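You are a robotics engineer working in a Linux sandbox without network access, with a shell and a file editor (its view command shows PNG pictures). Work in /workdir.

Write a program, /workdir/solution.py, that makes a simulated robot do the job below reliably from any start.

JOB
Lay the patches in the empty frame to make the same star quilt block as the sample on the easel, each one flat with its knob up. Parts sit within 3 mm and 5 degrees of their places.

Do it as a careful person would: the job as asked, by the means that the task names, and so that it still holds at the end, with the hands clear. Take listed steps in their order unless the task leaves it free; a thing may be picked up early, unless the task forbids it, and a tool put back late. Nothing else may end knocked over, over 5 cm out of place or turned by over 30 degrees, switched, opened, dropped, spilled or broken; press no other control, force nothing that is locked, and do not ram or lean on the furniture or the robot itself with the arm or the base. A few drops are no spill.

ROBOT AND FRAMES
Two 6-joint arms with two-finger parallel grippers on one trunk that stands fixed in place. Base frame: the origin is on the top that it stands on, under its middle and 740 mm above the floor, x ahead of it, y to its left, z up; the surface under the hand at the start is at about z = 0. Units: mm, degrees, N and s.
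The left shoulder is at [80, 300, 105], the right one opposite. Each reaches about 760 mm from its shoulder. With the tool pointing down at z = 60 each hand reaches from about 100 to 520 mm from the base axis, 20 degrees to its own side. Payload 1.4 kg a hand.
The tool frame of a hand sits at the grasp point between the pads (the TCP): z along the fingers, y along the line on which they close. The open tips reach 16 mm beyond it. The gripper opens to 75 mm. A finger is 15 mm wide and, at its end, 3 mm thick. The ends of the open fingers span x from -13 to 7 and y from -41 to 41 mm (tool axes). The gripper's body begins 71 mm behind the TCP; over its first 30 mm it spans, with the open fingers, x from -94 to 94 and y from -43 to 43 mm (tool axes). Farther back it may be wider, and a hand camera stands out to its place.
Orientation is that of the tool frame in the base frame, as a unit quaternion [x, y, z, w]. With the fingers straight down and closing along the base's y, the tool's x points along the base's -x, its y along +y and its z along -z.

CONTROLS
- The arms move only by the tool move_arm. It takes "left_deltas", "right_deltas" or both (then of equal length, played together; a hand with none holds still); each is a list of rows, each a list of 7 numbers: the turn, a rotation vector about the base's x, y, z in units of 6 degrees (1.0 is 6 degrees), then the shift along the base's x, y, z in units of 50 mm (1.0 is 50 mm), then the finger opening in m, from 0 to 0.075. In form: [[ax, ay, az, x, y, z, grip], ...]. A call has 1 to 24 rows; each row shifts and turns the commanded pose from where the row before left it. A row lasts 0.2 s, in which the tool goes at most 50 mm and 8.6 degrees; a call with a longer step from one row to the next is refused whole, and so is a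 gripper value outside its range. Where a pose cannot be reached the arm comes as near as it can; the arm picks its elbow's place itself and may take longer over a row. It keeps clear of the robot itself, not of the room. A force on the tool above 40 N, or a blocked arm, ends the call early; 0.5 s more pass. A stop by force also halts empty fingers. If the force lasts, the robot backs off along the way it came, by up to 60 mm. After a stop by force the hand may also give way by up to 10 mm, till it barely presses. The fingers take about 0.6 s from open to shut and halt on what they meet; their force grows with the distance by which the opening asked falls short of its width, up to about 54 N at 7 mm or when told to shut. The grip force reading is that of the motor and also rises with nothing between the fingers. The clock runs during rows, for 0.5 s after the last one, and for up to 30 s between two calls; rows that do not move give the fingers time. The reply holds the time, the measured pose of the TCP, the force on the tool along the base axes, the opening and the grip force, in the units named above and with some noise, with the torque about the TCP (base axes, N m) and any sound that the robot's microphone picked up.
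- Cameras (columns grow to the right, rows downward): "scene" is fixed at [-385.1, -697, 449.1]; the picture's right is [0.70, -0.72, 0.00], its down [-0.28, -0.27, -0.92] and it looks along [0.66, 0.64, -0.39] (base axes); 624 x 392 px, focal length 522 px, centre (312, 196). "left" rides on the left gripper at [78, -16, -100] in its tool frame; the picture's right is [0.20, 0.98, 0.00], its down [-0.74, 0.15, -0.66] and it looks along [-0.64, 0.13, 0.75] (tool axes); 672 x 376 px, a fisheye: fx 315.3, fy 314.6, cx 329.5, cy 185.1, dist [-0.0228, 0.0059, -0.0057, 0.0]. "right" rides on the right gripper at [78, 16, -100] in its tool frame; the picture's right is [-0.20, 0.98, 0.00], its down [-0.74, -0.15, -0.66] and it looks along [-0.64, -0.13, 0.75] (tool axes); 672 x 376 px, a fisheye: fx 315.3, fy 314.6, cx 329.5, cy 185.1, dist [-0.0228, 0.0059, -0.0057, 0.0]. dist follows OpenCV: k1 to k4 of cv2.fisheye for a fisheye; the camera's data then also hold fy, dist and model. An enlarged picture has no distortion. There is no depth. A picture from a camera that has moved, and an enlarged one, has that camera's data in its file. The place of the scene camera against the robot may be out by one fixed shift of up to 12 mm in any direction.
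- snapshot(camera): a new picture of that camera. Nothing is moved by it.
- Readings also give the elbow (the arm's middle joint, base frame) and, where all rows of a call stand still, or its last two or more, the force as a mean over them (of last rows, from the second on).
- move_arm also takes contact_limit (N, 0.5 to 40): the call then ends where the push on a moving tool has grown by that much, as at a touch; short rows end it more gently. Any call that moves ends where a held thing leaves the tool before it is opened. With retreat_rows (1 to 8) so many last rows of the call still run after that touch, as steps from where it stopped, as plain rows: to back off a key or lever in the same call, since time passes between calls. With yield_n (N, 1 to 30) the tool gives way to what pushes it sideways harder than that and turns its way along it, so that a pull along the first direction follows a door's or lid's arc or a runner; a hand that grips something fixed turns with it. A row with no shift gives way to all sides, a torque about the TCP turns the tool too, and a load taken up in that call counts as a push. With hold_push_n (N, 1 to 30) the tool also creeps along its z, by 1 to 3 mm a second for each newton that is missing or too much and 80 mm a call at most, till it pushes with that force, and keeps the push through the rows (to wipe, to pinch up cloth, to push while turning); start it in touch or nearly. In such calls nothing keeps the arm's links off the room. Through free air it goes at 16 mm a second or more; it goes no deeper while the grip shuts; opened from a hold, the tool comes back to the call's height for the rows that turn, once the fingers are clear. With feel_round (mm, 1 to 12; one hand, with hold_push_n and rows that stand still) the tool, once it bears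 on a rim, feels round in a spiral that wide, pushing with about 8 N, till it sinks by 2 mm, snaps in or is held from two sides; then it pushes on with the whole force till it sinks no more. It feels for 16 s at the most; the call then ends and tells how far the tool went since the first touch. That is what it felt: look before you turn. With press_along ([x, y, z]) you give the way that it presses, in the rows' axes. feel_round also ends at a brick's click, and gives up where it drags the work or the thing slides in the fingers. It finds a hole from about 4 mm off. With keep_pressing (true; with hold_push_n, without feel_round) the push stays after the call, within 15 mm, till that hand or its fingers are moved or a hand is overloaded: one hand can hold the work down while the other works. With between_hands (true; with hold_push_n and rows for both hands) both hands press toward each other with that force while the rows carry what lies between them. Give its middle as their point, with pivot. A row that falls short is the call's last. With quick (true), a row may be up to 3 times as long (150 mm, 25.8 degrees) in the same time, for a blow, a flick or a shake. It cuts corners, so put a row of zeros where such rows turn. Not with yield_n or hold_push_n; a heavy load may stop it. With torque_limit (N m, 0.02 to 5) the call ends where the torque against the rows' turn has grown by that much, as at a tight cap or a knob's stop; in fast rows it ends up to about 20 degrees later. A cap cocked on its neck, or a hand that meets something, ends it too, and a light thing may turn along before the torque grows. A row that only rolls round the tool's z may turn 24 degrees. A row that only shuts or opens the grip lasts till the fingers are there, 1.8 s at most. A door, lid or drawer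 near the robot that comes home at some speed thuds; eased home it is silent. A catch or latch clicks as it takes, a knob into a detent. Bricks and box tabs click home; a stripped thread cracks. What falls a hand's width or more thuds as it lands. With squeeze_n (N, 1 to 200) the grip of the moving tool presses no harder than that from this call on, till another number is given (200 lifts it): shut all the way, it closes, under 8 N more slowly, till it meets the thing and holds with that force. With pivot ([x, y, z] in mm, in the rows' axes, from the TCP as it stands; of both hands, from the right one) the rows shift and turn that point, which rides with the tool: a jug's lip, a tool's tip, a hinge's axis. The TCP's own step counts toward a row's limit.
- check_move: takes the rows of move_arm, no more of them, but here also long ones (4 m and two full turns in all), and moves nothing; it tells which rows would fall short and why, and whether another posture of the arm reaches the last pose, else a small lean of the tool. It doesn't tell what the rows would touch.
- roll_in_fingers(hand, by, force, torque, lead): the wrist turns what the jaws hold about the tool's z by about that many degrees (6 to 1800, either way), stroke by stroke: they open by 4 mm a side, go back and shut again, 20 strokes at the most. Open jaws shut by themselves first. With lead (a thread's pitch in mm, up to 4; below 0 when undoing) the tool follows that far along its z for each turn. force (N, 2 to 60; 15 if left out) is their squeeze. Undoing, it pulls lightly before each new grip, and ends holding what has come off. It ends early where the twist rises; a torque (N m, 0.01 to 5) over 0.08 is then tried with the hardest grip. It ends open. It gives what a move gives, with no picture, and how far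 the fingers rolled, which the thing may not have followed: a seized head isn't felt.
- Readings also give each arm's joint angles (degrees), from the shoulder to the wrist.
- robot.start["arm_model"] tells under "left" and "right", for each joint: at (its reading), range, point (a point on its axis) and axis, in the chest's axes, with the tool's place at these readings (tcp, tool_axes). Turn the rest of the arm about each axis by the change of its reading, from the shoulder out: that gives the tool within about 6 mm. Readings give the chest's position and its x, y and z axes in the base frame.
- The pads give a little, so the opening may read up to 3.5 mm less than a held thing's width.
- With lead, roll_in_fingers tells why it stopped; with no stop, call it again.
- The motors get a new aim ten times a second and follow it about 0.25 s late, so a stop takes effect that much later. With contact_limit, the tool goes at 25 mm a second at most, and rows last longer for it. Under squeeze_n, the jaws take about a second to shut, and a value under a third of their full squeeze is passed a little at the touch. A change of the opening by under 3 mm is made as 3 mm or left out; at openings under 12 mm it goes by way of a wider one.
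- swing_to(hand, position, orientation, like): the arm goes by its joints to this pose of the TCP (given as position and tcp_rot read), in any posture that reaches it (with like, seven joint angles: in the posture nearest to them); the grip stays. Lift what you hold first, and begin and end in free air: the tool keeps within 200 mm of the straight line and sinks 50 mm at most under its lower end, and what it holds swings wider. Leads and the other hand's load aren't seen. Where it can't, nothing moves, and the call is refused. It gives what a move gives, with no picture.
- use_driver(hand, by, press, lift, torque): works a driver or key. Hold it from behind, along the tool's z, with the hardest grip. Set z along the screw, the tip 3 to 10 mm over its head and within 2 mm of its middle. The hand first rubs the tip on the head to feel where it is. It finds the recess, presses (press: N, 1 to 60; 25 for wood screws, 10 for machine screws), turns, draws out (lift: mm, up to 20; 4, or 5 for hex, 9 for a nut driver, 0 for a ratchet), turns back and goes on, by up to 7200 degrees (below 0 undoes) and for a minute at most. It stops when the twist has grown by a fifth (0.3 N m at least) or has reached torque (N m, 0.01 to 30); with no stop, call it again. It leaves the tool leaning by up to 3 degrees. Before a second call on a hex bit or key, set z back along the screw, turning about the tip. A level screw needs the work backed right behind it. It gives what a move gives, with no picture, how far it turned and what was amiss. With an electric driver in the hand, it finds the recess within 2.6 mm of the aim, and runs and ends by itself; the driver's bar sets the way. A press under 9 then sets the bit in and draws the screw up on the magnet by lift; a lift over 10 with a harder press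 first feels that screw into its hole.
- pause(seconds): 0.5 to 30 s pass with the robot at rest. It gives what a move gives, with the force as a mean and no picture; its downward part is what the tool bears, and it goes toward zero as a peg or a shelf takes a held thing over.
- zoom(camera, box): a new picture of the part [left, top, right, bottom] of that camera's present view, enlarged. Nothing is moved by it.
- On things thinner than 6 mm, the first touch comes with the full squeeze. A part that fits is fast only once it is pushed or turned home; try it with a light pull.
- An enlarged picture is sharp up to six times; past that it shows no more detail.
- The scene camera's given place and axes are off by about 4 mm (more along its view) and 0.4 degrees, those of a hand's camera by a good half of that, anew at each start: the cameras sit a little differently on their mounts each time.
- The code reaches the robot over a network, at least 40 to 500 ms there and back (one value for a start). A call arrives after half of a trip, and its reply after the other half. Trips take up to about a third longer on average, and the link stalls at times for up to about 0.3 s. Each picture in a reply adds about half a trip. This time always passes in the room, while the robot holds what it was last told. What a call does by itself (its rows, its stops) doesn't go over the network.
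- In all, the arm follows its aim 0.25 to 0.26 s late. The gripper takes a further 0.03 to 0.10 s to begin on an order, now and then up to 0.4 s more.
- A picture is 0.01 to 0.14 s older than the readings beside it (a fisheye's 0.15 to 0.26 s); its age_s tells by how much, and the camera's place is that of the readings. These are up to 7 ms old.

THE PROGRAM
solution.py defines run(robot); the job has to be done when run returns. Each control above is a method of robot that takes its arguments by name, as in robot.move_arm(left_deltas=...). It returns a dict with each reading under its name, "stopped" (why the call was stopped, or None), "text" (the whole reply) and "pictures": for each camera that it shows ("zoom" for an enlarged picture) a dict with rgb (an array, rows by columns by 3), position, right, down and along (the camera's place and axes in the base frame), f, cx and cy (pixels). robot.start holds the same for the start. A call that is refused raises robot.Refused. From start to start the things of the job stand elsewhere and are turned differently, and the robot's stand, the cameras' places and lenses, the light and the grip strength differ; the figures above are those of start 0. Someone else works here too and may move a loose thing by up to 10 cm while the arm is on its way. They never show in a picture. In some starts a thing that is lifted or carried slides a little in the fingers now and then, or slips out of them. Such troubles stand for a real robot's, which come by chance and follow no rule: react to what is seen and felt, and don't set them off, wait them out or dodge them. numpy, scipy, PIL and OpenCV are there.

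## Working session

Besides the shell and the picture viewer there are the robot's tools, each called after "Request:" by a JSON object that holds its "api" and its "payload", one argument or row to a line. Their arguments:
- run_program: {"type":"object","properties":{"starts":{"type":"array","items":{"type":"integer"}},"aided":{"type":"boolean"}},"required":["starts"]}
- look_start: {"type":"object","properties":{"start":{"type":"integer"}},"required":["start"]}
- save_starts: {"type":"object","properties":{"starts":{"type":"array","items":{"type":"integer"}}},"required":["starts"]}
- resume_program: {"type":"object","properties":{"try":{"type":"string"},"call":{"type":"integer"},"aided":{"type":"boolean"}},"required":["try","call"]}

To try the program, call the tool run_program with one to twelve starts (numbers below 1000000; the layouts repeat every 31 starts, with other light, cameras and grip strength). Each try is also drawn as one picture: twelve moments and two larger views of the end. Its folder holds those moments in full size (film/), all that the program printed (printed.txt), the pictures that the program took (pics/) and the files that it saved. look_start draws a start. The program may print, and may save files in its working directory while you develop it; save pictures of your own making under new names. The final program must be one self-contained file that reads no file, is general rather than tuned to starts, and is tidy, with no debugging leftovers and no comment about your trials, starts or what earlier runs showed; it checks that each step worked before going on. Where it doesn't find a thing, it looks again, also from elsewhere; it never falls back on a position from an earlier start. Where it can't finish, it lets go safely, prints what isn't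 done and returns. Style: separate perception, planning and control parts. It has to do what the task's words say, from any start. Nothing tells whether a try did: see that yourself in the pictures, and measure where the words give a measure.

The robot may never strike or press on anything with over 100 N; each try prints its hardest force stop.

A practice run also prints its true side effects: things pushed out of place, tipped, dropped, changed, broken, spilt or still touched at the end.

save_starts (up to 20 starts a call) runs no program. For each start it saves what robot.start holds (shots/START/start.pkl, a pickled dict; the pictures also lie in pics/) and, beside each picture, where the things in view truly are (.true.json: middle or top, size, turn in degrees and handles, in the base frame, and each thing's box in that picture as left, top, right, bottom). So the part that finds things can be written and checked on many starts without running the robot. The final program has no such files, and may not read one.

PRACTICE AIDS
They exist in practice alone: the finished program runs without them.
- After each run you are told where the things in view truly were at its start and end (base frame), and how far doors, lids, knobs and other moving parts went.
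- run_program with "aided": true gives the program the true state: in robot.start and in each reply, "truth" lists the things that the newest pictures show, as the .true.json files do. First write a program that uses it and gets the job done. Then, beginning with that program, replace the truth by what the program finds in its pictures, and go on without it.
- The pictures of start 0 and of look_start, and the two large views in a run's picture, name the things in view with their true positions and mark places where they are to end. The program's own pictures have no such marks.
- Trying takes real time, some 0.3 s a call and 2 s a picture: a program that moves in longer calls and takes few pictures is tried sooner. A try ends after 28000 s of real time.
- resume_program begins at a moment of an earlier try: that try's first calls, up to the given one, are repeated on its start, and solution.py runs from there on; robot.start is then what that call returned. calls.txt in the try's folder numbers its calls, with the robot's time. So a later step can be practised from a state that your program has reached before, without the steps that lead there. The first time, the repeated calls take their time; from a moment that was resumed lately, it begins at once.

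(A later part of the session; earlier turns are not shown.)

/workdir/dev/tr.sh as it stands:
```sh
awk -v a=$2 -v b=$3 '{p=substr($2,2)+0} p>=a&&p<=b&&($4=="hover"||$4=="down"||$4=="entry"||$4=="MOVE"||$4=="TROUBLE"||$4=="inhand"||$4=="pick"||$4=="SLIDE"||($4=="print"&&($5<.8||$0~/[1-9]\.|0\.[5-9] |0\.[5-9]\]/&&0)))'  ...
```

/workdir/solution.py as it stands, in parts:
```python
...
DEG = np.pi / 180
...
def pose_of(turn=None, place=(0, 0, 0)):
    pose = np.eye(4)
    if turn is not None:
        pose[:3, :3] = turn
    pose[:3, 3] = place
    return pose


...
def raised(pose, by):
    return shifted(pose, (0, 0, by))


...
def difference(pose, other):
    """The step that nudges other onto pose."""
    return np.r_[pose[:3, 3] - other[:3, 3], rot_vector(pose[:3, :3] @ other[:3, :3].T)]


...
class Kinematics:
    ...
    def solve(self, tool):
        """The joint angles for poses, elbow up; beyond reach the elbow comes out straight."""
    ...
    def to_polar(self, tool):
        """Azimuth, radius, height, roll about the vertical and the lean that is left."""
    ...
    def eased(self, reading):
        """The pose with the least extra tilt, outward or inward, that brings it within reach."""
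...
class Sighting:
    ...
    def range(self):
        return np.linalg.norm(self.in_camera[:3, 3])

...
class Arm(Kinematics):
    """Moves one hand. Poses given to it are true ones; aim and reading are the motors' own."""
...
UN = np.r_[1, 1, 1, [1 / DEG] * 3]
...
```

View /workdir/runs/025_start121/film.png

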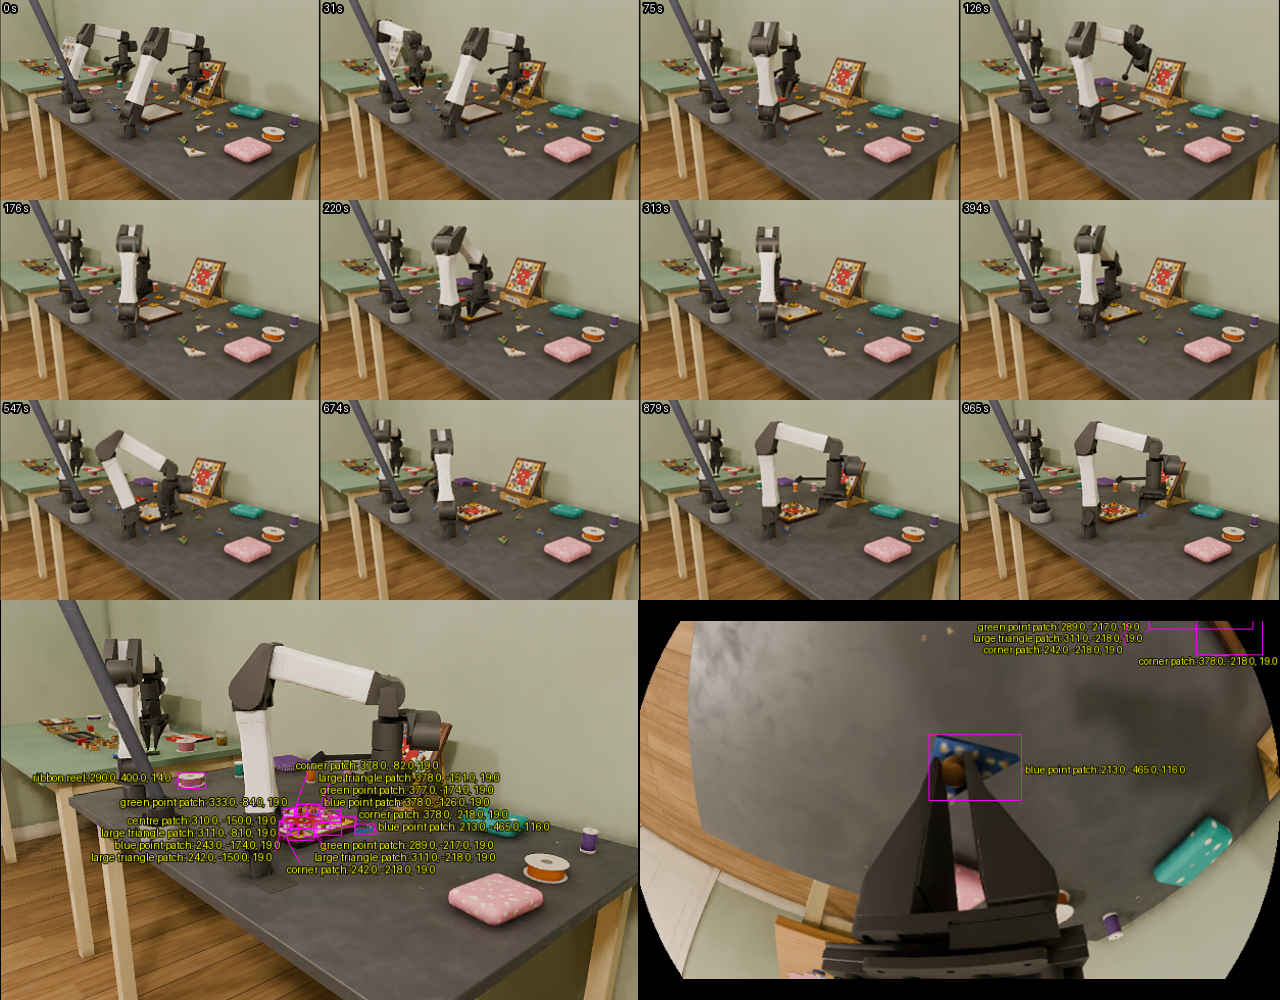

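```bash
cd /workdir; cat dev/lib.py | head -40; cat > dev/t39.py <<'E'
import pickle, numpy as np, sys
sys.path.insert(0,'/workdir')
import solution as S
from solution import *
D=pickle.load(open('runs/025_start121/dev.pkl','rb'))
class R: start=D['start']
arm=Arm(R,'right'); p=D['pics'][146]; arm.errors=p['errors']
arm.reading=p['tool']; arm.aim=arm.reading
print(arm.limits/DEG)
print(arm.reading[:3,3], arm.solve(arm.reading)/DEG, arm.to_polar(arm.reading)*[1/DEG,1,1,1/DEG,1/DEG,1/DEG])
for z in range(0,130,10):
    t=raised(arm.reading,z); e=arm.eased(t)
    print(z, arm.solve(t)/DEG, arm.solve(e)/DEG, difference(e,t)*UN)
from scipy.spatial.transform import Rotation
t=pose_of(Rotation.from_quat([0.517, 0.839, 0.154, -0.063]).as_matrix(),[156.2, -303.8, 127.6])
print(arm.solve(t)/DEG, "vs [-41.5, -25.9, 0.0, 128.9, 87.5, 73.9, 20.2]")
for z in (0,5,14):
    e=arm.eased(raised(t,z)); print(z, arm.solve(raised(t,z))/DEG, arm.solve(e)/DEG, difference(e,t)*UN)
E
python3 dev/t39.py
```

```text
import pickle,glob,cv2,numpy as np,sys,os,time
np.set_printoptions(suppress=True,precision=2,linewidth=200)
for _f in sorted(glob.glob('/workdir/src/[a-z]_*.py')): exec(compile(open(_f).read(),_f,'exec'))
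def tool_of(r,h): return pose_of(Rotation.from_quat(r[h+'_tcp_rot']).as_matrix(),r[h+'_position'])
def load_survey(s):
    d=f'/workdir/runs/010_start{s}'; model,chest,log=pickle.load(open(d+'/log.pkl','rb'))
    arms={h:Kinematics({'arm_model':model,'chest position':chest},h) for h in HANDS}
    for h in HANDS: arms[h].hand=h
    pics=[];truth={}
    for (h,q,p,tr,tool),f in zip(log,sorted(glob.glob(d+'/pics/*zoom.png'))):
        p=dict(p,rgb=cv2.imread(f)[...,::-1]); P=Picture(p,arms[h],tool,20); P.rgb=p['rgb']; pics.append(P)
        for t in (tr if isinstance(tr,list) else list(tr.values())[0] if tr else []): truth[(t['name'],tuple(t['centre']))]=t
    return arms,pics,list(truth.values())
def load_old(run,s=14):
    st=pickle.load(open(f'/workdir/shots/{s}/start.pkl','rb')); arm=Kinematics(st,'right')
    pics=[];last=None
    for name,k,r,cmd in pickle.load(open(f'/workdir/runs/{run}/log.pkl','rb')):
        if 'right_position' in r: last=r
        if name=='zoom':
            p=r['pictures']['zoom']; P=Picture(p,arm,tool_of(last,'right'),last['right_grip_width']); P.rgb=p['rgb']; P.truth=r.get('truth'); pics.append(P)
    return arm,pics
def draw(P,things,im=None,k=1,col=(255,0,255)):
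    if im is None:
        im=cv2.resize(np.ascontiguousarray(P.rgb[...,::-1]),None,fx=k,fy=k,interpolation=cv2.INTER_CUBIC)
        cs,_=cv2.findContours(cv2.resize(P.hidden,None,fx=k,fy=k,interpolation=0),cv2.RETR_LIST,cv2.CHAIN_APPROX_SIMPLE); cv2.drawContours(im,cs,-1,(0,255,255),1)
    for t in things:
        e=Edges(P,[t],[o for o in things if o is not t])
        for p,r in zip(e.pixels,e.role): cv2.circle(im,tuple((((p+.5)*k-.5)*16).astype(int)),12,col if r!=FOOT else (255,255,0),-1,cv2.LINE_AA,4)
        if t.kind!='frame':
            for p in P.project(apply(t.pose,at_height(circle(KNOB_RADIUS,16),KNOB_TOP))): cv2.circle(im,tuple((((p+.5)*k-.5)*16).astype(int)),10,(0,255,0),-1,cv2.LINE_AA,4)
    return im
def sheet(ims,cols,name='/workdir/dev/t.jpg'):
    ims=list(ims)
    while len(ims)%cols: ims.append(ims[0]*0)
    cv2.imwrite(name,np.vstack([np.hstack(ims[i:i+cols]) for i in range(0,len(ims),cols)]),[1,92])
def label(im,t): return cv2.putText(im,str(t),(4,20),0,.6,(0,255,255),2)
KIND={'centre patch':'centre','corner patch':'corner','large triangle patch':'large','blue point patch':'blue','green point patch':'green','empty frame':'frame'}
def true_candidates(t):
    """true poses (knob origin) that a truth entry may mean"""
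    k=KIND.get(t['name'])
[[-148.  173.]
 [ -88.  118.]
 [   2.  175.]
 [ -88.   88.]
 [   2.  178.]
 [-118.  118.]]
[ 154.9 -304.    39.5] [-36.1 -13.1 143.2  67.3  78.5  26.8] [ -2.4  95.   39.5 -62.3  19.2   7.8]
0 [-36.1 -13.1 143.2  67.3  78.5  26.8] [-36.1 -13.1 143.2  67.3  78.5  26.8] [0. 0. 0. 0. 0. 0.]
10 [-36.1 -14.3 141.6  70.1  78.5  26.8] [-36.1 -14.3 141.6  70.1  78.5  26.8] [0. 0. 0. 0. 0. 0.]
20 [-36.1 -15.3 139.8  72.8  78.5  26.8] [-36.1 -15.3 139.8  72.8  78.5  26.8] [0. 0. 0. 0. 0. 0.]
30 [-36.1 -16.2 138.   75.5  78.5  26.8] [-36.1 -16.2 138.   75.5  78.5  26.8] [0. 0. 0. 0. 0. 0.]
40 [-36.1 -16.9 136.2  78.1  78.5  26.8] [-36.1 -16.9 136.2  78.1  78.5  26.8] [0. 0. 0. 0. 0. 0.]
50 [-36.1 -17.5 134.3  80.7  78.5  26.8] [-36.1 -17.5 134.3  80.7  78.5  26.8] [0. 0. 0. 0. 0. 0.]
60 [-36.1 -18.  132.3  83.2  78.5  26.8] [-36.1 -18.  132.3  83.2  78.5  26.8] [0. 0. 0. 0. 0. 0.]
70 [-36.1 -18.4 130.3  85.6  78.5  26.8] [-36.1 -18.4 130.3  85.6  78.5  26.8] [0. 0. 0. 0. 0. 0.]
80 [-36.1 -18.7 128.2  88.   78.5  26.8] [-39.7 -23.6 129.9  86.5  75.5  22.1] [ 0.   0.   0.  -0.3 -7.   0. ]
90 [-36.1 -18.9 126.   90.3  78.5  26.8] [-36.1 -18.9 126.   90.3  78.5  26.8] [0. 0. 0. 0. 0. 0.]
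100 [-36.1 -19.  123.8  92.6  78.5  26.8] [-36.1 -19.  123.8  92.6  78.5  26.8] [0. 0. 0. 0. 0. 0.]
110 [-36.1 -19.  121.5  94.9  78.5  26.8] [-36.1 -19.  121.5  94.9  78.5  26.8] [0. 0. 0. 0. 0. 0.]
120 [-36.1 -18.9 119.2  97.1  78.5  26.8] [-36.1 -18.9 119.2  97.1  78.5  26.8] [0. 0. 0. 0. 0. 0.]
[-41.5 -25.9 128.9  87.5  73.8  20.3] vs [-41.5, -25.9, 0.0, 128.9, 87.5, 73.9, 20.2]
0 [-41.5 -25.9 128.9  87.5  73.8  20.3] [-46.5 -30.2 130.8  86.5  70.   14.4] [ 0.   0.   0.  -0.3 -7.  -0. ]
5 [-41.5 -25.9 127.8  88.6  73.8  20.3] [-41.5 -25.9 127.8  88.6  73.8  20.3] [0. 0. 5. 0. 0. 0.]
14 [-41.5 -25.8 125.7  90.6  73.8  20.3] [-41.5 -25.8 125.7  90.6  73.8  20.3] [ 0.  0. 14.  0.  0.  0.]
```

```bash
cd /workdir; for s in 100 105; do grep -n "TROUBLE" runs/025_start$s/notes.txt | cut -c1-260; cat runs/025_start$s/printed.txt | cut -c1-300; done; grep -h "TROUBLE.*stopped" runs/02[0-5]*/notes.txt | sed 's/^[^]]*]//' | sed 's/[0-9.]\+/N/g' | sort | uniq -c | sort -rn | cut -c1-200; sh dev/tr.sh 025_start100 35 46;  sh dev/tr.sh 025_start100 95 101; sh dev/tr.sh 025_start105 33 43
```

```text
152:[110 p38 265s] TROUBLE the right arm stopped: stopped in row 3 (right hand): the held thing left the tool; the commanded pose is now the measured one
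568:[343 p98 715s] TROUBLE the left arm stopped: stopped in row 9 (left hand): the held thing left the tool; the commanded pose is now the measured one
laid 17 worst 2.3
146:[105 p36 259s] TROUBLE the right arm stopped: stopped in row 7 (right hand): the held thing left the tool; the commanded pose is now the measured one
laid 17 worst 1.6
     32  TROUBLE the right arm stopped: out of reach
      3  TROUBLE the right arm stopped: stopped in row N (right hand): the held thing left the tool; the commanded pose is now the measured one
      3  TROUBLE the left arm stopped: out of reach
      1  TROUBLE the left arm stopped: stopped in row N (left hand): the held thing left the tool; the commanded pose is now the measured one
p35 down [ 0.7 -0. 1.1 -0.9 -0.7 0.1]
p36 MOVE corner right 0.00 [ 313.1 -402. ] [-67.5 -67.5] lay lean -0.00
p37 pick ([ 2.2 -0.4 -0.1 -0.4 0.3 0.2] 0.98 0.93)
p38 inhand ([ 0.6 -0.6 1.7 -0.3 0.1 -0. ] 0.98 0.73)
p38 entry [1.3 1.3 0. 0. 0. 0. ] 9
p38 TROUBLE the right arm stopped: stopped in row 3 (right hand): the held thing left the tool; the 
p42 MOVE corner right 9.36 [ 236.3 -118.2] [ 250. -224.] relay CLEAR lean -0.00
p44 MOVE corner right 0.00 [ 248.3 -224.4] [ 67.5 -67.5] lay lean -0.00
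p45 pick ([-0.3 -0. -0. 0.2 0.5 -0.1] 0.99 0.85)
p46 inhand ([ 0.9 0.2 1. 0.7 -0.4 -0.1] 0.97 0.72)
p46 entry [-1.3 1.3 0. 0. 0. 0. ] 9
p95 print 0.79 [-0.2 0. -0.2]
p95 down [-0.2 0.2 -0.2 0.7 0. 0.4]
p96 MOVE centre left 0.00 [451.2 354.5] [0. 0.] lay lean -0.00
p97 pick ([ 0.5 -1.6 -0.7 0.3 0.3 -0. ] 0.99 0.85)
p98 inhand ([0.3 0.8 1.8 0.4 0.1 0. ] 1.00 0.77)
p98 entry [0.5 0.1 0. 0. 0. 0. ] 1.35
p98 TROUBLE the left arm stopped: stopped in row 9 (left hand): the held thing left the tool; the co
p99 MOVE centre left 0.00 [451.7 251.3] [0. 0.] lay lean -0.00
p100 pick ([ 0.2 1. -0.7 0.1 0.3 0.2] 0.99 0.84)
p101 inhand ([0.2 0.4 1.9 0.1 0.2 0.1] 1.00 0.77)
p101 entry [0.5 0.1 0. 0. 0. 0. ] 1.35
p33 print 0.76 [ 0. 0.6 -0.3]
p33 down [ 0.3 0.5 0.5 -0.3 0.1 -0.1]
p34 MOVE corner right 0.00 [ 316.1 -345.3] [-67.5 -67.5] lay lean -0.00
p35 pick ([-0.2 1.6 -0.9 -0.5 -0.2 0.2] 0.99 0.90)
p36 inhand ([-1.3 -0.1 1. -0.6 -0.5 0.2] 1.00 0.76)
p36 entry [1.3 1.3 0. 0. 0. 0. ] 9
p36 TROUBLE the right arm stopped: stopped in row 7 (right hand): the held thing left the tool; the 
p40 MOVE corner right 9.32 [235.7 -66.3] [ 250. -160.] relay CLEAR lean -0.00
p42 MOVE corner right 0.00 [27.4 99.1] [ 67.5 -67.5] lay lean -0.00
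p43 pick ([-0. 2.3 8.5 0.3 0.1 -0.2] 0.99 0.78)
```

```bash
cd /workdir; sh dev/tr.sh 025_start121 76 84; sh dev/tr.sh 025_start123 124 140; grep -B6 "fingers do not" runs/025_start123/notes.txt | cut -c1-150 | head -40
```

```text
p76 inhand ([ 0.1 -0. 2.3 -1. 1.2 -0.5] 1.00 0.83)
p77 print 0.41 [ 1.1 1.9 -0.2]
p77 inhand ([-0.1 0. -0. 0.1 -0.1 -0.2] 0.99 0.84)
p77 MOVE large right 13.45 [346.5 191.6] [ -0. -71.4] lay lean -20.00
p78 pick ([-3.7 4.3 -0.7 -0. 0. 0.8] 0.61 0.78)
p78 TROUBLE the large patch is not where it was
p79 MOVE large right 17.90 [345.8 192.6] [ 218. -352.] relay lean -25.00
p80 pick ([-0.5 3.5 0.3 0.1 -0. -0. ] 0.68 0.64)
p80 TROUBLE the large patch is not where it was
p81 MOVE large right 18.28 [345.8 192.4] [ 218. -352.] relay lean 30.00
p82 pick ([-2.5 4.2 3.9 1. -0.2 -0.1] 0.99 0.83)
p83 inhand ([ 0.9 0. -0.4 1. -0.2 0.2] 0.99 0.84)
p84 print 0.32 [ 0.1 -0.1 -0. ]
p84 inhand ([ 0.1 -0.1 0.2 0.4 0. -0. ] 1.00 0.84)
p84 MOVE large right 0.00 [ 218.2 -351.7] [ -0. -71.4] lay lean -0.00
p124 down [-0. 0.2 0.5 0.1 -0.3 0.1]
p125 MOVE blue right 0.00 [ 78.1 104.5] [58.2 31.8] lay lean -0.00
p126 pick ([ 4.1 3.9 0.9 0.1 0.4 -0.7] 0.82 0.79)
p126 TROUBLE the fingers do not get down beside the knob
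p127 MOVE blue right 0.00 [ 400.5 -499.8] [58.2 31.8] lay lean -0.00
p128 pick ([ 1.4 -0.1 0.9 -0.4 0. 0.5] 0.92 0.72)
p129 inhand ([ 0.2 -1. 1. -1.1 -0.3 -0.1] 0.94 0.47)
p129 entry [0.2 0.1 0. 0. 0. 0. ] 1.19
p131 hover [ 0.3 0.6 0.4 0.1 -0.3 -0.2]
p132 down [ 0. -0.3 1.4 0.1 -0.1 0.2]
p133 MOVE blue right 0.00 [ 79.3 102.4] [ 31.8 -58.2] lay lean -0.00
p134 pick ([-4.7 4. 0.9 0.5 -0.4 -0. ] 0.90 0.83)
p134 TROUBLE the fingers do not get down beside the knob
p135 MOVE blue right 0.00 [ 79.2 102.5] [ 31.8 -58.2] lay lean -0.00
p136 pick ([ 1.7 7.6 1.4 0.1 0. -1.1] 0.81 0.89)
p136 TROUBLE the fingers do not get down beside the knob
p137 MOVE blue left 0.09 [ 79.6 102.7] [-58.2 -31.8] lay lean -0.00
p138 pick ([-0.3 -0.5 1.7 -0.2 -0.2 0.3] 1.00 1.00)
p139 inhand ([ 0.4 -0.4 0.8 -1.4 -1.9 -0.2] 0.91 0.61)
p139 entry [-0.5 -0.2 0. 0. 0. 0. ] 1.09
[385 p125 776s] MOVE blue right 0.00 [ 78.1 104.5] [58.2 31.8] lay lean -0.00
[386 p125 783s] send right 22 [-0.5  0.9  3.8  0.3 -0.3 -0.1] 25.70 None ()
[387 p126 783s] pick ([ 4.1  3.9  0.9  0.1  0.4 -0.7] 0.82 0.79)
[388 p126 785s] send right 5 [-0.9  0.7  3.5  0.3 -0.2  0.2] 25.70 None ()
[388 p126 785s] settle [ 1.3 -1.  -1.8 -0.3  0.  -0.5]
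[389 p126 787s] send right 7 [-0.9  0.1 10.6  0.5  0.   0.1] 25.60 None ()
[389 p126 787s] TROUBLE the fingers do not get down beside the knob
--
[422 p133 860s] send right 43 [ 0.8 -0.4 -1.   0.2 -0.2 -0.4] 25.70 None ()
[423 p133 864s] send right 43 [-0.5  0.6  3.7  0.9  0.3 -0.5] 25.70 None ()
[424 p134 864s] pick ([-4.7  4.   0.9  0.5 -0.4 -0. ] 0.90 0.83)
[425 p134 866s] send right 5 [ 0.7  0.4  2.5  0.6  0.3 -0.1] 25.70 None ()
[425 p134 866s] settle [-0.7 -0.8 -2.9 -0.9 -0.  -0. ]
[426 p134 868s] send right 7 [ 1.2  0.7 10.5  0.6 -0.  -0.2] 25.70 None ()
[426 p134 868s] TROUBLE the fingers do not get down beside the knob
--
[437 p135 903s] send right 41 [ 0.  -0.7  0.9  0.3 -0.4 -0.5] 25.70 None ()
[438 p135 907s] send right 41 [-0.1  0.1  0.9  0.3 -0.2 -0.5] 25.70 None ()
[439 p136 907s] pick ([ 1.7  7.6  1.4  0.1  0.  -1.1] 0.81 0.89)
[440 p136 910s] send right 5 [-0.6  0.2  3.7  0.6 -0.2 -0.1] 25.70 None ()
[440 p136 910s] settle [ 1.1  0.1 -1.9 -0.2  0.4 -0.1]
[441 p136 912s] send right 7 [-1.3  0.8 11.3  1.1 -0.4 -0.2] 25.70 None ()
[441 p136 912s] TROUBLE the fingers do not get down beside the knob
```

```bash
cd /workdir; grep -l "held thing left" runs/*/notes.txt; cat dev/view.py; cat src/b_things.py; cat dev/x_faults.py
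```

```text
runs/022_start39/notes.txt
runs/025_start100/notes.txt
runs/025_start105/notes.txt
"""view.py RUN cols size idx...  : pictures of a run with the fitted things drawn"""
exec(open('/workdir/dev/lib.py').read())
def load_run(run):
    d=glob.glob(f'/workdir/runs/{run}*')[0]; D=pickle.load(open(d+'/dev.pkl','rb'))
    files=sorted(glob.glob(d+'/pics/*zoom.png'),key=lambda f:int(f.split('/')[-1].split('_')[0]))
    def pic(i):
        m=D['pics'][i]; arm=Kinematics(D['start'],m['hand']); arm.errors=m['errors']; arm.hand=m['hand']
        rgb=cv2.imread(files[i+len(files)-len(D['pics']) if D.get('resumed') else i])[...,::-1]
        P=Picture(dict(m['shot'],rgb=rgb),arm,m['tool'],m['opening']); P.rgb=rgb; P.truth=m['truth']; P.call=m['call']
        P.things=[Thing(k,P.pose@T) for n,k,T in D['shows'] if n==i]
        return P
    return D,pic
if __name__=='__main__':
    D,pic=load_run(sys.argv[1]); cols,size=int(sys.argv[2]),int(sys.argv[3]); idx=[]
    for a in sys.argv[4:]: idx+=list(range(*map(int,a.split(':')))) if ':' in a else [int(a)]
    ims=[]
    for i in idx:
        P=pic(i); im=draw(P,P.things); im=cv2.resize(im,(size,size*im.shape[0]//im.shape[1]),interpolation=cv2.INTER_AREA)
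        pad=np.zeros((size,size,3),np.uint8); pad[:im.shape[0]]=im[:size]; ims.append(label(pad,i))
    sheet(ims,cols)

# ======================================================================================
# The things
# ======================================================================================

CELL = 45.0
THICKNESS = 8.0
KNOB_RADIUS, KNOB_MIDDLE, KNOB_TOP = 6.0, 15.0, 22.0
KNOB_RIM = 4.55            # how far from its axis the rounded top of a held knob is seen to end
FLOOR, RAIL_TOP = 8.0, 14.0
INNER, OUTER = 90.5, 108.5


def square(half):
    return half * np.array([[-1.0, -1.0], [1.0, -1.0], [1.0, 1.0], [-1.0, 1.0]])


def circle(radius, count=12):
    angles = np.arange(count) * 2 * np.pi / count
    return radius * np.c_[np.cos(angles), np.sin(angles)]


def at_height(points, z):
    return np.c_[points, np.full(len(points), z)]


def sides(outline):
    """Start, end and outward normal of each side of an anticlockwise outline."""
    ends = np.roll(outline, -1, axis=0)
    along = ends - outline
    return outline, ends, along[:, ::-1] * [1, -1] / np.linalg.norm(along, axis=1)[:, None]


def outside_by(outline, points):
    """How far points lie beyond the sides of a convex outline (below zero: inside)."""
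    starts, _, normals = sides(outline)
    return (points[:, :2] @ normals.T - (starts * normals).sum(1)).max(1)


def prism(outline, bottom, top):
    """An upright convex solid as half-spaces (normal, offset)."""
    starts, _, normals = sides(outline)
    walls = np.c_[normals, np.zeros(len(normals)), (starts * normals).sum(1)]
    return np.vstack([walls, [0, 0, 1, top], [0, 0, -1, -bottom]])


def grid(half, step):
    line = np.arange(-half, half + step / 2, step)
    return np.stack(np.meshgrid(line, line), -1).reshape(-1, 2)


class PatchShape:
    """A flat piece; its origin is on its underside, under the knob."""

    def __init__(self, outline, symmetry):
        self.outline = np.array(outline, float)
        self.period = 2 * np.pi / symmetry
        self.radius = np.linalg.norm(self.outline, axis=1).max()
        self.top, self.rounding = THICKNESS, 0.5
        self.walls = [(*side, 0.0) for side in zip(*sides(self.outline))]
        self.solids = [prism(self.outline, 0.3, THICKNESS - 0.3),
                       prism(circle(KNOB_RADIUS + 1.0), THICKNESS, KNOB_TOP + 1.0)]
        self.corners = np.vstack([at_height(self.outline, 0), at_height(self.outline, THICKNESS)])
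        self.knob = np.vstack([at_height(circle(KNOB_RADIUS), z) for z in (THICKNESS, KNOB_TOP)])
        points = grid(self.radius, self.radius / 14)
        self.face = at_height(points[outside_by(self.outline, points) < -2.5], THICKNESS)


class FrameShape:
    """Four rails round a floor; its origin is on the table, under its middle."""

    def __init__(self):
        self.period = np.pi / 2
        self.radius = OUTER * np.sqrt(2)
        self.top, self.rounding = RAIL_TOP, 0.6
        self.outline = square(OUTER)
        self.walls = [(*side, 0.0) for side in zip(*sides(square(OUTER)))]
        self.walls += [(*side, FLOOR) for side in zip(*sides(square(INNER)[::-1]))]
        rail = np.array([[INNER, -OUTER], [OUTER, -OUTER], [OUTER, OUTER], [INNER, OUTER]])
        turns = [rot([0, 0, k * np.pi / 2])[:2, :2] for k in range(4)]
        self.solids = [prism(rail @ turn.T, 0.3, RAIL_TOP - 0.3) for turn in turns]
        along = np.linspace(-OUTER + 8, OUTER - 8, 45)
        across = (INNER + OUTER) / 2 + np.resize([-5, 0, 5], len(along))
        self.face = at_height(np.vstack([np.c_[across, along] @ turn.T for turn in turns]), RAIL_TOP)


POINT = PatchShape([[-12.68, -12.68], [30.61, -12.68], [-12.68, 30.61]], 1)
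SHAPES = {"centre": PatchShape(square(44.5), 4),
          "corner": PatchShape(square(22.0), 4),
          "large": PatchShape([[-43.79, -18.14], [43.79, -18.14], [0.0, 25.65]], 1),
          "blue": POINT, "green": POINT, "frame": FrameShape()}
COUNTS = {"centre": 1, "corner": 4, "large": 4, "blue": 4, "green": 4}


def star_places():
    """The kind and the pose in the frame of each patch of the block; None for a star's point."""
    middle = 1.5 * CELL
    places = [("centre", flat_pose(0, 0, 0, FLOOR))]
    for side in range(4):
        turn = flat_pose(0, 0, side * np.pi / 2, FLOOR)
        inset = 13.18
        places += [("corner", turn @ flat_pose(middle, middle, 0)),
                   ("large", turn @ flat_pose(2 * CELL - 18.64, 0, np.pi / 2)),
                   (None, turn @ flat_pose(CELL + inset, inset - CELL, 0)),
                   (None, turn @ flat_pose(CELL + inset, CELL - inset, -np.pi / 2))]
    return places


# The hand in tool axes: a finger's tip and root (y counted from its pad), and the gripper's body.
FINGER = (np.array([[8, 0, 16], [8, 4, 16], [-3, -0.5, 16], [-3, 4, 16], [-17, -0.5, 5],
                    [8, 9, -12], [8, 0, -12], [-26, -0.5, -12]]),
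          np.array([[8, 6, -2], [8, 0, -2], [-20, -0.5, -2], [8, 28, -50], [8, 28, -72],
                    [8, 0, -72], [-46, -0.5, -40], [-30, 24, -60]]))
HAND_BODY = np.array([[x, y, z] for x, z in ((-30, -66), (12, -66), (12, -125)) for y in (-50, 50)])


@dataclass(eq=False)
class Thing:
    kind: str
    pose: np.ndarray

    @property
    def shape(self):
        return SHAPES[self.kind]
# practice only: let go of the held patch, or hold it askew, at chosen moments, to try the recovery
_travel, _take, _line_up = Arm.travel, Job.take, Job.line_up
FAULT = dict(n=0, now=None, job=None, rng=None)
def drop(arm):
    arm.grip = 20.0; arm.send([arm.aim] * 2); arm.grip = 0.0; arm.send([arm.aim] * 4)
    note('DROP', FAULT['now'], (arm.pose @ FAULT['job'].held.in_tool)[:3, 3]); FAULT['now'] = None
    raise Trouble('dropped')
def take(self, move):
    FAULT['now'] = None; FAULT['job'] = self
    if FAULT['rng'] is None: FAULT['rng'] = np.random.default_rng(int(self.loose[0].pose[0, 3] * 100) % 1000)
    r = FAULT['rng']; FAULT['n'] += 1
    if FAULT['n'] % 4 == 2:
        tilt, turn, down = r.uniform(-10, 10), r.uniform(-15, 15), r.uniform(0, 3); nominal = move.grip
        move.grip = raised(flat_pose(0, 0, turn * DEG) @ nominal @ pose_of(place=PINCH) @ pose_of(rot([0, tilt * DEG, 0])) @ pose_of(place=-PINCH), down)
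        _take(self, move); h = self.held; back = inverse(h.in_tool) @ inverse(nominal) @ move.grip @ h.in_tool
        h.in_tool, h.in_camera = h.in_tool @ back, h.in_camera @ back
        note('SLIDE', round(tilt), round(turn), round(down)); return
    _take(self, move)
    if move.place and FAULT['n'] % 5 == 0 and FAULT['n'] < 26: FAULT['now'] = str(r.choice(['way', 'way', 'over', 'over', 'hover']))
def travel(self, pose):
    if FAULT['now'] in ('way', 'over') and FAULT['job'].held:
        aims = self.arcs(map(self.aim_for, self.way_to(pose)), 30.0); r = FAULT['rng']
        if FAULT['now'] == 'way': k = r.integers(2, len(aims))
        else: k = r.choice([i for i, a in enumerate(aims) if distance(a, FAULT['job'].frame.pose) < 125]) + 1
        self.send(aims[:k]); drop(self)
    _travel(self, pose)
def line_up(self, pose, frame):
    if FAULT['now'] == 'hover':
        arm = self.held.arm; arm.come_down(self.held.tool_for(frame @ shifted(pose, np.r_[FAULT['rng'].normal(0, 2.5, 2), 0])), 5); drop(arm)
    return _line_up(self, pose, frame)
Arm.travel, Job.take, Job.line_up = travel, take, line_up
```

```bash
cd /workdir; cat src/c_see.py
```

```text
# ======================================================================================
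# Perception: pictures, and fitting a shape to its edges
# ======================================================================================

# Hue and its tolerance in degrees, then the least and the greatest strength of the tint.
COLOURS = {"centre": (30, 20, 0.3, 9), "corner": (84, 18, 0.17, 9), "large": (0, 180, 0, 0.22),
           "blue": (268, 35, 0.2, 9), "green": (140, 28, 0.18, 9), "knob": (58, 34, 0.1, 9),
           "wood": (65, 7, 0.14, 9), "frame": (54, 18, 0.22, 9), "any": (0, 180, 0.2, 9)}


class Picture:
    """An undistorted picture of a hand camera, with the camera's pose as read and as believed."""

    def __init__(self, shot, arm, tool, opening):
        self.lab = cv2.cvtColor(shot["rgb"].astype(np.float32) / 255, cv2.COLOR_RGB2LAB)
        self.lab = cv2.GaussianBlur(self.lab, (0, 0), 0.7)
        self.cast = np.zeros(2)
        tints = self.tints(self.lab[::8, ::8].reshape(-1, 3))
        self.cast = np.median(tints[np.linalg.norm(tints, axis=1) < 0.3], axis=0)
        self.focal = shot["f"]
        self.centre = np.array([shot["cx"], shot["cy"]]) - 0.5
        axes = Rotation.from_matrix(np.c_[shot["right"], shot["down"], shot["along"]])
        self.read = self.pose = pose_of(axes.as_matrix(), shot["position"])
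        self.arm, self.joints, self.reading = arm, arm.solve(tool), tool
        self.hidden = np.zeros(self.lab.shape[:2], np.uint8)
        for side, part in itertools.product((-1, 1), FINGER):
            self.hide(apply(tool, (part + [0, opening / 2, 0]) * [1, side, 1]))
        self.hide(apply(tool, HAND_BODY))
        self.recalibrate()

    def recalibrate(self):
        self.pose = self.arm.camera_pose(self.joints, self.read)
        self.tool = self.arm.correction(self.joints) @ self.reading

    @property
    def eye(self):
        return self.pose[:3, 3]

    def tints(self, colours):
        """Colourfulness as a 2-vector that does not depend on brightness or the camera's cast."""
        return colours[..., 1:] / (colours[..., :1] + 16) - self.cast

    def has_colour(self, colours, name, faint=False):
        tints = self.tints(colours)
        hue, width, weakest, strongest = COLOURS[name]
        strength = np.linalg.norm(tints, axis=-1)
        off = abs(wrap(np.arctan2(tints[..., 1], tints[..., 0]) / DEG - hue, 360))
        weakest = 0.5 * weakest if faint else weakest
        return (off <= width) & (strength >= weakest) & (strength < strongest)

    def to_camera(self, points):
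        return (points - self.eye) @ self.pose[:3, :3]

    def project(self, points):
        seen = self.to_camera(points)
        return self.focal * seen[..., :2] / np.maximum(seen[..., 2:], 1.0) + self.centre

    def hide(self, corners):
        hull = cv2.convexHull(self.project(corners).round().astype(np.int32))
        cv2.fillConvexPoly(self.hidden, hull, 1)

    def sample(self, pixels):
        """The colours at these pixels, and which of them are in the picture and not hidden."""
        flat = pixels.reshape(-1, pixels.shape[-2], 2).astype(np.float32)
        colours = cv2.remap(self.lab, flat, None, cv2.INTER_LINEAR, borderMode=cv2.BORDER_REPLICATE)
        hidden = cv2.remap(self.hidden, flat, None, cv2.INTER_NEAREST, borderValue=1)
        return colours.reshape(*pixels.shape[:-1], 3), hidden.reshape(pixels.shape[:-1]) == 0

    def colours_at(self, points, things=()):
        """The colours of those points that are in plain view."""
        if not len(points):
            return np.zeros((0, 3))
        colours, shown = self.sample(self.project(points))
        return colours[shown & ~covered(self.eye, points, things)]

    def from_above(self, plane, half, step=1.0):
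        """Colours and visibility on a square of a plane; rows follow its y and columns its x."""
        size = len(np.arange(-half, half + step / 2, step))
        points = apply(plane, at_height(grid(half, step), 0)).reshape(size, size, 3)
        return self.sample(self.project(points))


def covered(eye, points, things):
    """Which points lie behind a solid of these things, seen from the eye."""
    result = np.zeros(len(points), bool)
    rays = (points - eye) / np.linalg.norm(points - eye, axis=1)[:, None]
    for thing in things:
        aside = np.linalg.norm(np.cross(rays, thing.pose[:3, 3] - eye), axis=1)
        near = np.flatnonzero(aside < thing.shape.radius + 2)
        local = inverse(thing.pose)
        start = apply(local, points[near])
        way = apply(local, eye) - start
        for solid in thing.shape.solids if len(near) else ():
            gap, rate = solid[:, 3] - start @ solid[:, :3].T, way @ solid[:, :3].T
            crossing = gap / np.where(abs(rate) < 1e-9, 1e-9, rate)
            enters = np.where(rate <= -1e-9, crossing, 0).max(1)
            leaves = np.where(rate > -1e-9, crossing, 1).min(1)
            result[near] |= leaves - enters > 0.004
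    return result


OUTLINE, CREASE, FOOT = range(3)


def edge_points(eye, thing, others):
    """Wall, role, place, outward direction and visibility of points along a thing's edges."""
    shape, local_eye, lines = thing.shape, apply(inverse(thing.pose), eye), []
    for wall, (start, end, normal, foot) in enumerate(shape.walls):
        length = np.linalg.norm(end - start)
        shares = np.linspace(1.5, length - 1.5, int(np.clip(length / 2, 20, 70))) / length
        line = start + shares[:, None] * (end - start)
        # The edges are rounded: each is seen where the line of sight grazes it.
        sight = np.array([(local_eye[:2] - start) @ normal, local_eye[2] - shape.top])
        grazed = np.array([sight[1], -sight[0]]) / np.linalg.norm(sight)
        seen = [(OUTLINE, shape.top - shape.rounding, grazed)] if sight[0] <= 0 else [
            (CREASE, shape.top - shape.rounding, [0.7, 0.7]), (FOOT, foot + shape.rounding, grazed)]
        for role, z, (out, up) in seen:
            points = at_height(line + shape.rounding * (out - 1) * normal, z + shape.rounding * up)
            lines.append(np.c_[np.tile([wall, role, *normal, 0], (len(line), 1)), points])
    lines = np.vstack(lines)
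    points, outward = apply(thing.pose, lines[:, 5:]), lines[:, 2:5] @ thing.pose[:3, :3].T
    shown = ~covered(eye, points + 0.8 * outward, [thing]) & ~covered(eye, points, others)
    if thing.kind == "frame":
        # A patch beside a rail stands higher, and its edge outshines the rail's.
        for other in others:
            shown &= outside_by(other.shape.outline, apply(inverse(other.pose), points)) > 4
    return lines[:, 0].astype(int), lines[:, 1].astype(int), points, outward, shown


class Edges:
    """Points on the visible edges of things that move as one with the first of them."""

    def __init__(self, picture, parts, others):
        each = [edge_points(picture.eye, part, [o for o in (*parts, *others) if o is not part])
                for part in parts]
        wall, self.role, points, outward, shown = map(np.concatenate, zip(*each))
        self.part = np.repeat(np.arange(len(parts)), [len(lines[0]) for lines in each])
        self.wall, self.local = wall + 8 * self.part, apply(inverse(parts[0].pose), points)
        up = parts[0].pose[:3, 2]
        pixels = picture.project(points)
        along = picture.project(points + np.cross(up, outward)) - pixels
        normals = along[:, ::-1] * [1, -1] / (np.linalg.norm(along, axis=1)[:, None] + 1e-9)
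        across = ((picture.project(points + outward) - pixels) * normals).sum(1)
        self.normals = normals * np.sign(across)[:, None]
        self.side_width = abs(((picture.project(points + 6 * up) - pixels) * normals).sum(1))
        shown &= picture.sample(pixels)[1] & (picture.to_camera(points)[:, 2] > 20)
        self.shown = shown[(self.role != FOOT) & (self.part == 0)].mean()
        for name in ("part", "wall", "role", "local", "normals", "side_width"):
            setattr(self, name, getattr(self, name)[shown])
        self.picture = picture
        self.move_to(parts[0].pose)

    def move_to(self, pose):
        """Set the points' pixels, and their slopes: pixels along the normal per step of the pose."""
        picture, points = self.picture, apply(pose, self.local)
        seen = picture.to_camera(points)
        self.pixels = picture.project(points)
        self.scale = picture.focal / seen[:, 2]
        depth = -(self.normals * seen[:, :2]).sum(1) / seen[:, 2]
        shift = (np.c_[self.normals, depth] * self.scale[:, None]) @ picture.pose[:3, :3].T
        self.slopes = np.c_[shift, np.cross(points - pose[:3, 3], shift)]

    def profiles(self, offsets):
        """Colours across each edge at these pixel offsets, and which of them are in plain view."""
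        across = self.pixels[:, None] + offsets[..., None] * self.normals[:, None]
        along = (self.normals[:, ::-1] * [1, -1] * np.maximum(0.5 * self.scale, 1)[:, None])[:, None]
        colours, shown = self.picture.sample(across)
        mean = (colours + sum(self.picture.sample(across + k * along)[0] for k in (-1, 1))) / 3
        return mean, cv2.erode(shown.astype(np.uint8), np.ones((1, 5), np.uint8)) > 0


def likeness(colours, samples):
    """How well colours match a set of sample colours."""
    weights = np.array([1 / 6.0, 1 / 3.0, 1 / 3.0], np.float32)
    a, b = (colours * weights).reshape(-1, 3), (samples[::len(samples) // 100 + 1] * weights)
    squares = (a ** 2).sum(1)[:, None] + (b ** 2).sum(1) - 2 * a @ b.T
    return (1 / (1 + np.maximum(squares, 0) / 3) ** 3).mean(1).reshape(colours.shape[:-1])


def doubt(across, height, tilt, turn, ray=None, depth=0.0):
    """A covariance for a step of a pose: level and upright mm, degrees, and mm along a ray."""
    spread = np.diag(np.square([across, across, height, tilt * DEG, tilt * DEG, turn * DEG]) + 1e-10)
    if ray is not None:
        spread[:3, :3] += np.outer(ray, ray) * depth ** 2 / (ray @ ray)
    return spread


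@dataclass
class Fit:
    pose: np.ndarray
    information: np.ndarray   # what the edges alone tell about a step of the pose
    support: float            # the share of the visible outline that lies on an edge
    shown: float              # the share of the outline that is in view


def align(picture, parts, spread, others):
    """Search the poses that the spread allows for the best match of edges and colours."""
    edges, half = Edges(picture, parts, others), 30
    if len(edges.local) < 12:
        return None
    index = np.arange(-half, half + 1)
    reach = 2.5 * np.sqrt(np.einsum("ij,jk,ik->i", edges.slopes, spread, edges.slopes)) + 4
    step = np.maximum(reach / half, 0.4)
    colours, shown = edges.profiles(index * step[:, None])
    outer, odds = edges.role != CREASE, np.zeros(shown.shape)
    for number, part in enumerate(parts):
        own = edges.part == number
        face = picture.colours_at(apply(part.pose, part.shape.face), [*parts, *others])
        if part.kind == "frame":
            face = face[picture.has_colour(face, "frame")]
        around = colours[own, -10::3][shown[own, -10::3]]
        if min(len(face), len(around)) >= 5:
            inside, outside = (likeness(colours[own], samples) + 1e-4 for samples in (face, around))
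            odds[own] = np.clip(np.log(inside / outside) / 2, -1, 1)
    odds *= shown * (step / edges.scale)[:, None]
    intrudes = np.cumsum(np.minimum(odds, 0), 1)
    spills = np.cumsum(np.maximum(odds, 0)[:, ::-1], 1)[:, ::-1]
    region = intrudes * (edges.role != FOOT)[:, None] - spills * outer[:, None]
    change = np.linalg.norm(np.gradient(colours, axis=1), axis=2) * shown
    change /= np.minimum(step, 1.5)[:, None]
    evidence = change / (change + 3.0) + 0.5 * np.maximum(region, -4.0)

    # Many random poses slide toward the nearest evidence, which is sharpened as they go.
    rng, rows = np.random.default_rng(0), np.arange(len(evidence))
    root = np.linalg.cholesky(spread)
    slopes = edges.slopes @ root / step[:, None]
    appeal = np.exp(5 * (evidence - evidence.max(1, keepdims=True))) + 1e-6
    tries = np.zeros((1, 6))

    def columns():
        return np.clip(np.rint(tries @ slopes.T).astype(int) + half, 0, 2 * half)

    for blur, fresh in ((7.0, 40), (4.0, 80), (2.5, 160), (1.5, 0), (1.0, 0)):
        tries = np.vstack([tries, 1.2 * rng.standard_normal((fresh, 6))])
        kernel = np.exp(-0.5 * ((index[:, None] - index) / blur) ** 2)
        wanted = (appeal * index) @ kernel / (appeal @ kernel)
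        gain = np.linalg.solve(slopes.T @ slopes + 2 * blur ** 2 * np.eye(6), slopes.T)
        for _ in range(4):
            tries = wanted[rows, columns()] @ gain.T
    smooth = cv2.GaussianBlur(evidence, (0, 0), 0.7, sigmaY=1e-3)
    score = smooth[rows, columns()].sum(1) - 0.7 * (tries ** 2).sum(1)
    return nudged(parts[0].pose, root @ tries[score.argmax()])


def refine(picture, parts, prior, spread, others):
    """Settle a nearly right pose on the nearest edges, to a fraction of a pixel."""
    edges, pose = Edges(picture, parts, others), parts[0].pose
    if len(edges.local) < 12:
        return None
    offsets, rows = np.arange(-10, 11) * 0.5, np.arange(len(edges.local))
    line, top = edges.wall * 3 + edges.role, edges.role != FOOT
    per_line = np.bincount(line)[line]
    stiffness = np.linalg.inv(spread)
    for width in (2.0, 1.5, 1.2):
        colours, shown = edges.profiles(np.tile(offsets, (len(rows), 1)))
        change = np.linalg.norm(np.gradient(colours, axis=1), axis=2)
        # A top ends where its colour is first left; the far side of a seam does not count.
        away = np.linalg.norm(colours - colours[:, 1:4].mean(1, keepdims=True), axis=2)
        change[top] = np.maximum(np.gradient(away, axis=1), 0.01)[top]
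        # Blur mixes light, not lightness, so the true edge lies toward the brighter side.
        light = colours[..., 0] + 16
        change *= 2 * shown * light / light.mean(1, keepdims=True)
        before, here, after = change[:, :-2], change[:, 1:-1], change[:, 2:]
        peaks = (here > before) & (here >= after) & (before > 0) & (after > 0)
        nearest = (peaks * here * np.exp(-0.5 * (offsets[1:-1] / width) ** 2)).argmax(1)
        a, b, c = before[rows, nearest], here[rows, nearest], after[rows, nearest]
        found = offsets[nearest + 1] + np.clip(0.25 * (a - c) / (a - 2 * b + c - 1e-9), -0.5, 0.5)
        strength = peaks[rows, nearest] * b ** 2 / (b ** 2 + 1.5 ** 2)
        # A side seen nearly edge-on merges its two edges into one.
        clear = np.where(edges.role == OUTLINE, 1, np.clip(edges.side_width / 4, 0.1, 1))
        weight = strength * clear * 20.0 / np.maximum(per_line, 15)
        step, offset = np.zeros(6), difference(pose, prior)
        for _ in range(4):
            miss = found - edges.slopes @ step
            weighted = edges.slopes.T * weight / (1 + (2 * miss / width) ** 2) ** 2
            information = weighted @ edges.slopes
            step = np.linalg.solve(information + stiffness, weighted @ found - stiffness @ offset)
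        pose = nudged(pose, step)
        edges.move_to(pose)
    on_edge = (strength > 0.3) & (abs(found - edges.slopes @ step) < 0.8 + 0.15 * edges.scale)
    tops = np.bincount(edges.wall, top)
    hits = np.maximum(np.bincount(edges.wall, on_edge & top), np.bincount(edges.wall, on_edge & ~top))
    return Fit(pose, information, np.minimum(hits, tops).sum() / max(tops.sum(), 1), edges.shown)


def fit(picture, thing, spread, others=(), riders=()):
    """Where the picture shows a thing that is believed to be at its pose, or None.

    Riders lie on the thing and help to place it; others only hide parts of it."""
    def placed(pose):
        move = pose @ inverse(thing.pose)
        return [Thing(part.kind, move @ part.pose) for part in (thing, *riders)]

    pose = thing.pose
    for share in (1.0, 0.5, 0.1):
        pose = align(picture, placed(pose), share * spread, others)
        if pose is None:
            return None
    found = refine(picture, placed(pose), thing.pose, spread, others)
    if support_of(found) < 0.8:
        found = max(found, refine(picture, placed(thing.pose), thing.pose, spread, others),
                    key=support_of)
    return found


def support_of(found):
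    return found.support if found else 0.0


def fit_knob(picture, patch, reach=5.0, step=0.25):
    """Where a level patch is by its knob's silhouette, for when its own edges lie in dark seams."""
    top = patch.pose @ flat_pose(0, 0, 0, KNOB_TOP - 0.3)
    eye, half = apply(inverse(top), picture.eye), reach + 20
    shrink = eye[2] / (eye[2] + KNOB_TOP - THICKNESS)
    foot = eye[:2] * (1 - shrink)
    length = np.linalg.norm(foot)
    colours, shown = picture.from_above(top, half, step)
    if length > 18:
        return None
    image = np.dstack([40 * np.log(colours[..., 0] + 16), 60 * picture.tints(colours)])
    dy, dx = np.gradient(cv2.GaussianBlur(np.float32(image), (0, 0), 1.0), step, axis=(0, 1))
    side = foot[::-1] * [1, -1] / length
    marks = [((KNOB_RADIUS - 0.2) * out, out) for out in circle(1.0, 36)]
    marks += [(foot + shrink * KNOB_RADIUS * out, out) for out in circle(1.0, 36) if out @ foot > 0]
    marks += [(share * foot + KNOB_RADIUS * (1 - share * (1 - shrink)) * out, out)
              for share in np.arange(1, length) / length for out in (side, -side)]
    in_view = np.mean([shown[tuple(((half + place[::-1]) / step).astype(int))] for place, _ in marks])
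    score, size = 0, int(2 * reach / step) + 1
    for place, (x, y) in marks:
        across, along = (np.linalg.norm(change, axis=2) for change in (dx * x + dy * y, dx * y - dy * x))
        edge = np.float32(np.maximum(across - along, 0) / (across + 6) * shown)
        score = score + cv2.getRectSubPix(edge, (size, size), tuple((half + place) / step))
    _, best, _, place = cv2.minMaxLoc(score / len(marks))
    pose = patch.pose @ flat_pose(*(np.array(place) * step - reach), 0)
    return Fit(pose, None, min(best / (0.35 * in_view + 1e-6), 1.0), in_view ** 2)


def with_knob_rim(picture, found, spread, reach=1.4, step=0.1):
    """A fit's pose, made surer by the knob's far rim, which shows even between the fingers."""
    eye = apply(inverse(found.pose), picture.eye)
    rim = found.pose @ flat_pose(0, 0, np.arctan2(-eye[1], -eye[0]), KNOB_TOP)
    rim = rim @ flat_pose(KNOB_RIM, 0, 0)
    colours = picture.from_above(rim, reach, step)[0].mean(0)
    change = np.gradient(np.c_[30 * np.log(colours[:, 0] + 16), colours[:, 1:]], axis=0)
    miss = np.linalg.norm(change, axis=1).argmax() * step - reach
    if abs(miss) > reach - 1.5 * step:
        return found.pose
    across = rim[:3, :3] @ [1, 0, np.hypot(*eye[:2]) / (eye[2] - KNOB_TOP)]
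    slopes = np.r_[across, np.cross(rim[:3, 3] - found.pose[:3, 3], across)]
    gain = np.linalg.solve(found.information + np.linalg.inv(spread), slopes)
    return nudged(found.pose, gain * miss / (slopes @ gain + 0.25 ** 2))


def pattern_of(picture, patch):
    """The print on a patch's face, free of broad shading, on a grid; zero where it is hidden."""
    points = at_height(grid(patch.shape.radius, 1.0), THICKNESS)
    placed = apply(patch.pose, points)
    colours, shown = picture.sample(picture.project(placed))
    shown &= (outside_by(patch.shape.outline, points) < -1.5) & ~covered(picture.eye, placed, [patch])
    size = int(len(points) ** 0.5)
    light, shown = np.log(colours[:, 0] + 16).reshape(size, size), np.float32(shown).reshape(size, size)
    broad = cv2.GaussianBlur(light * shown, (0, 0), 2.5) / (cv2.GaussianBlur(shown, (0, 0), 2.5) + 1e-6)
    return (light - broad) * shown


def has_moved(picture, patch, pattern, limit):
    """Whether the print on its face lies more than so many mm from where the pose has it."""
    def match(step):
        now = pattern_of(picture, Thing(patch.kind, patch.pose @ flat_pose(*step)))
        return (now * pattern).sum() / (np.linalg.norm(now) * np.linalg.norm(pattern) + 1e-9)

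    steps = np.diag([1.0, 1.0, 3 * DEG])
    here, ahead, behind = match(np.zeros(3)), *np.array([[match(s), match(-s)] for s in steps]).T
    peak = (ahead - behind) / np.maximum(2 * (2 * here - ahead - behind), 1e-3)
    #D note('print', here, peak)
    return here < 0.55 or np.linalg.norm(peak) > limit
```

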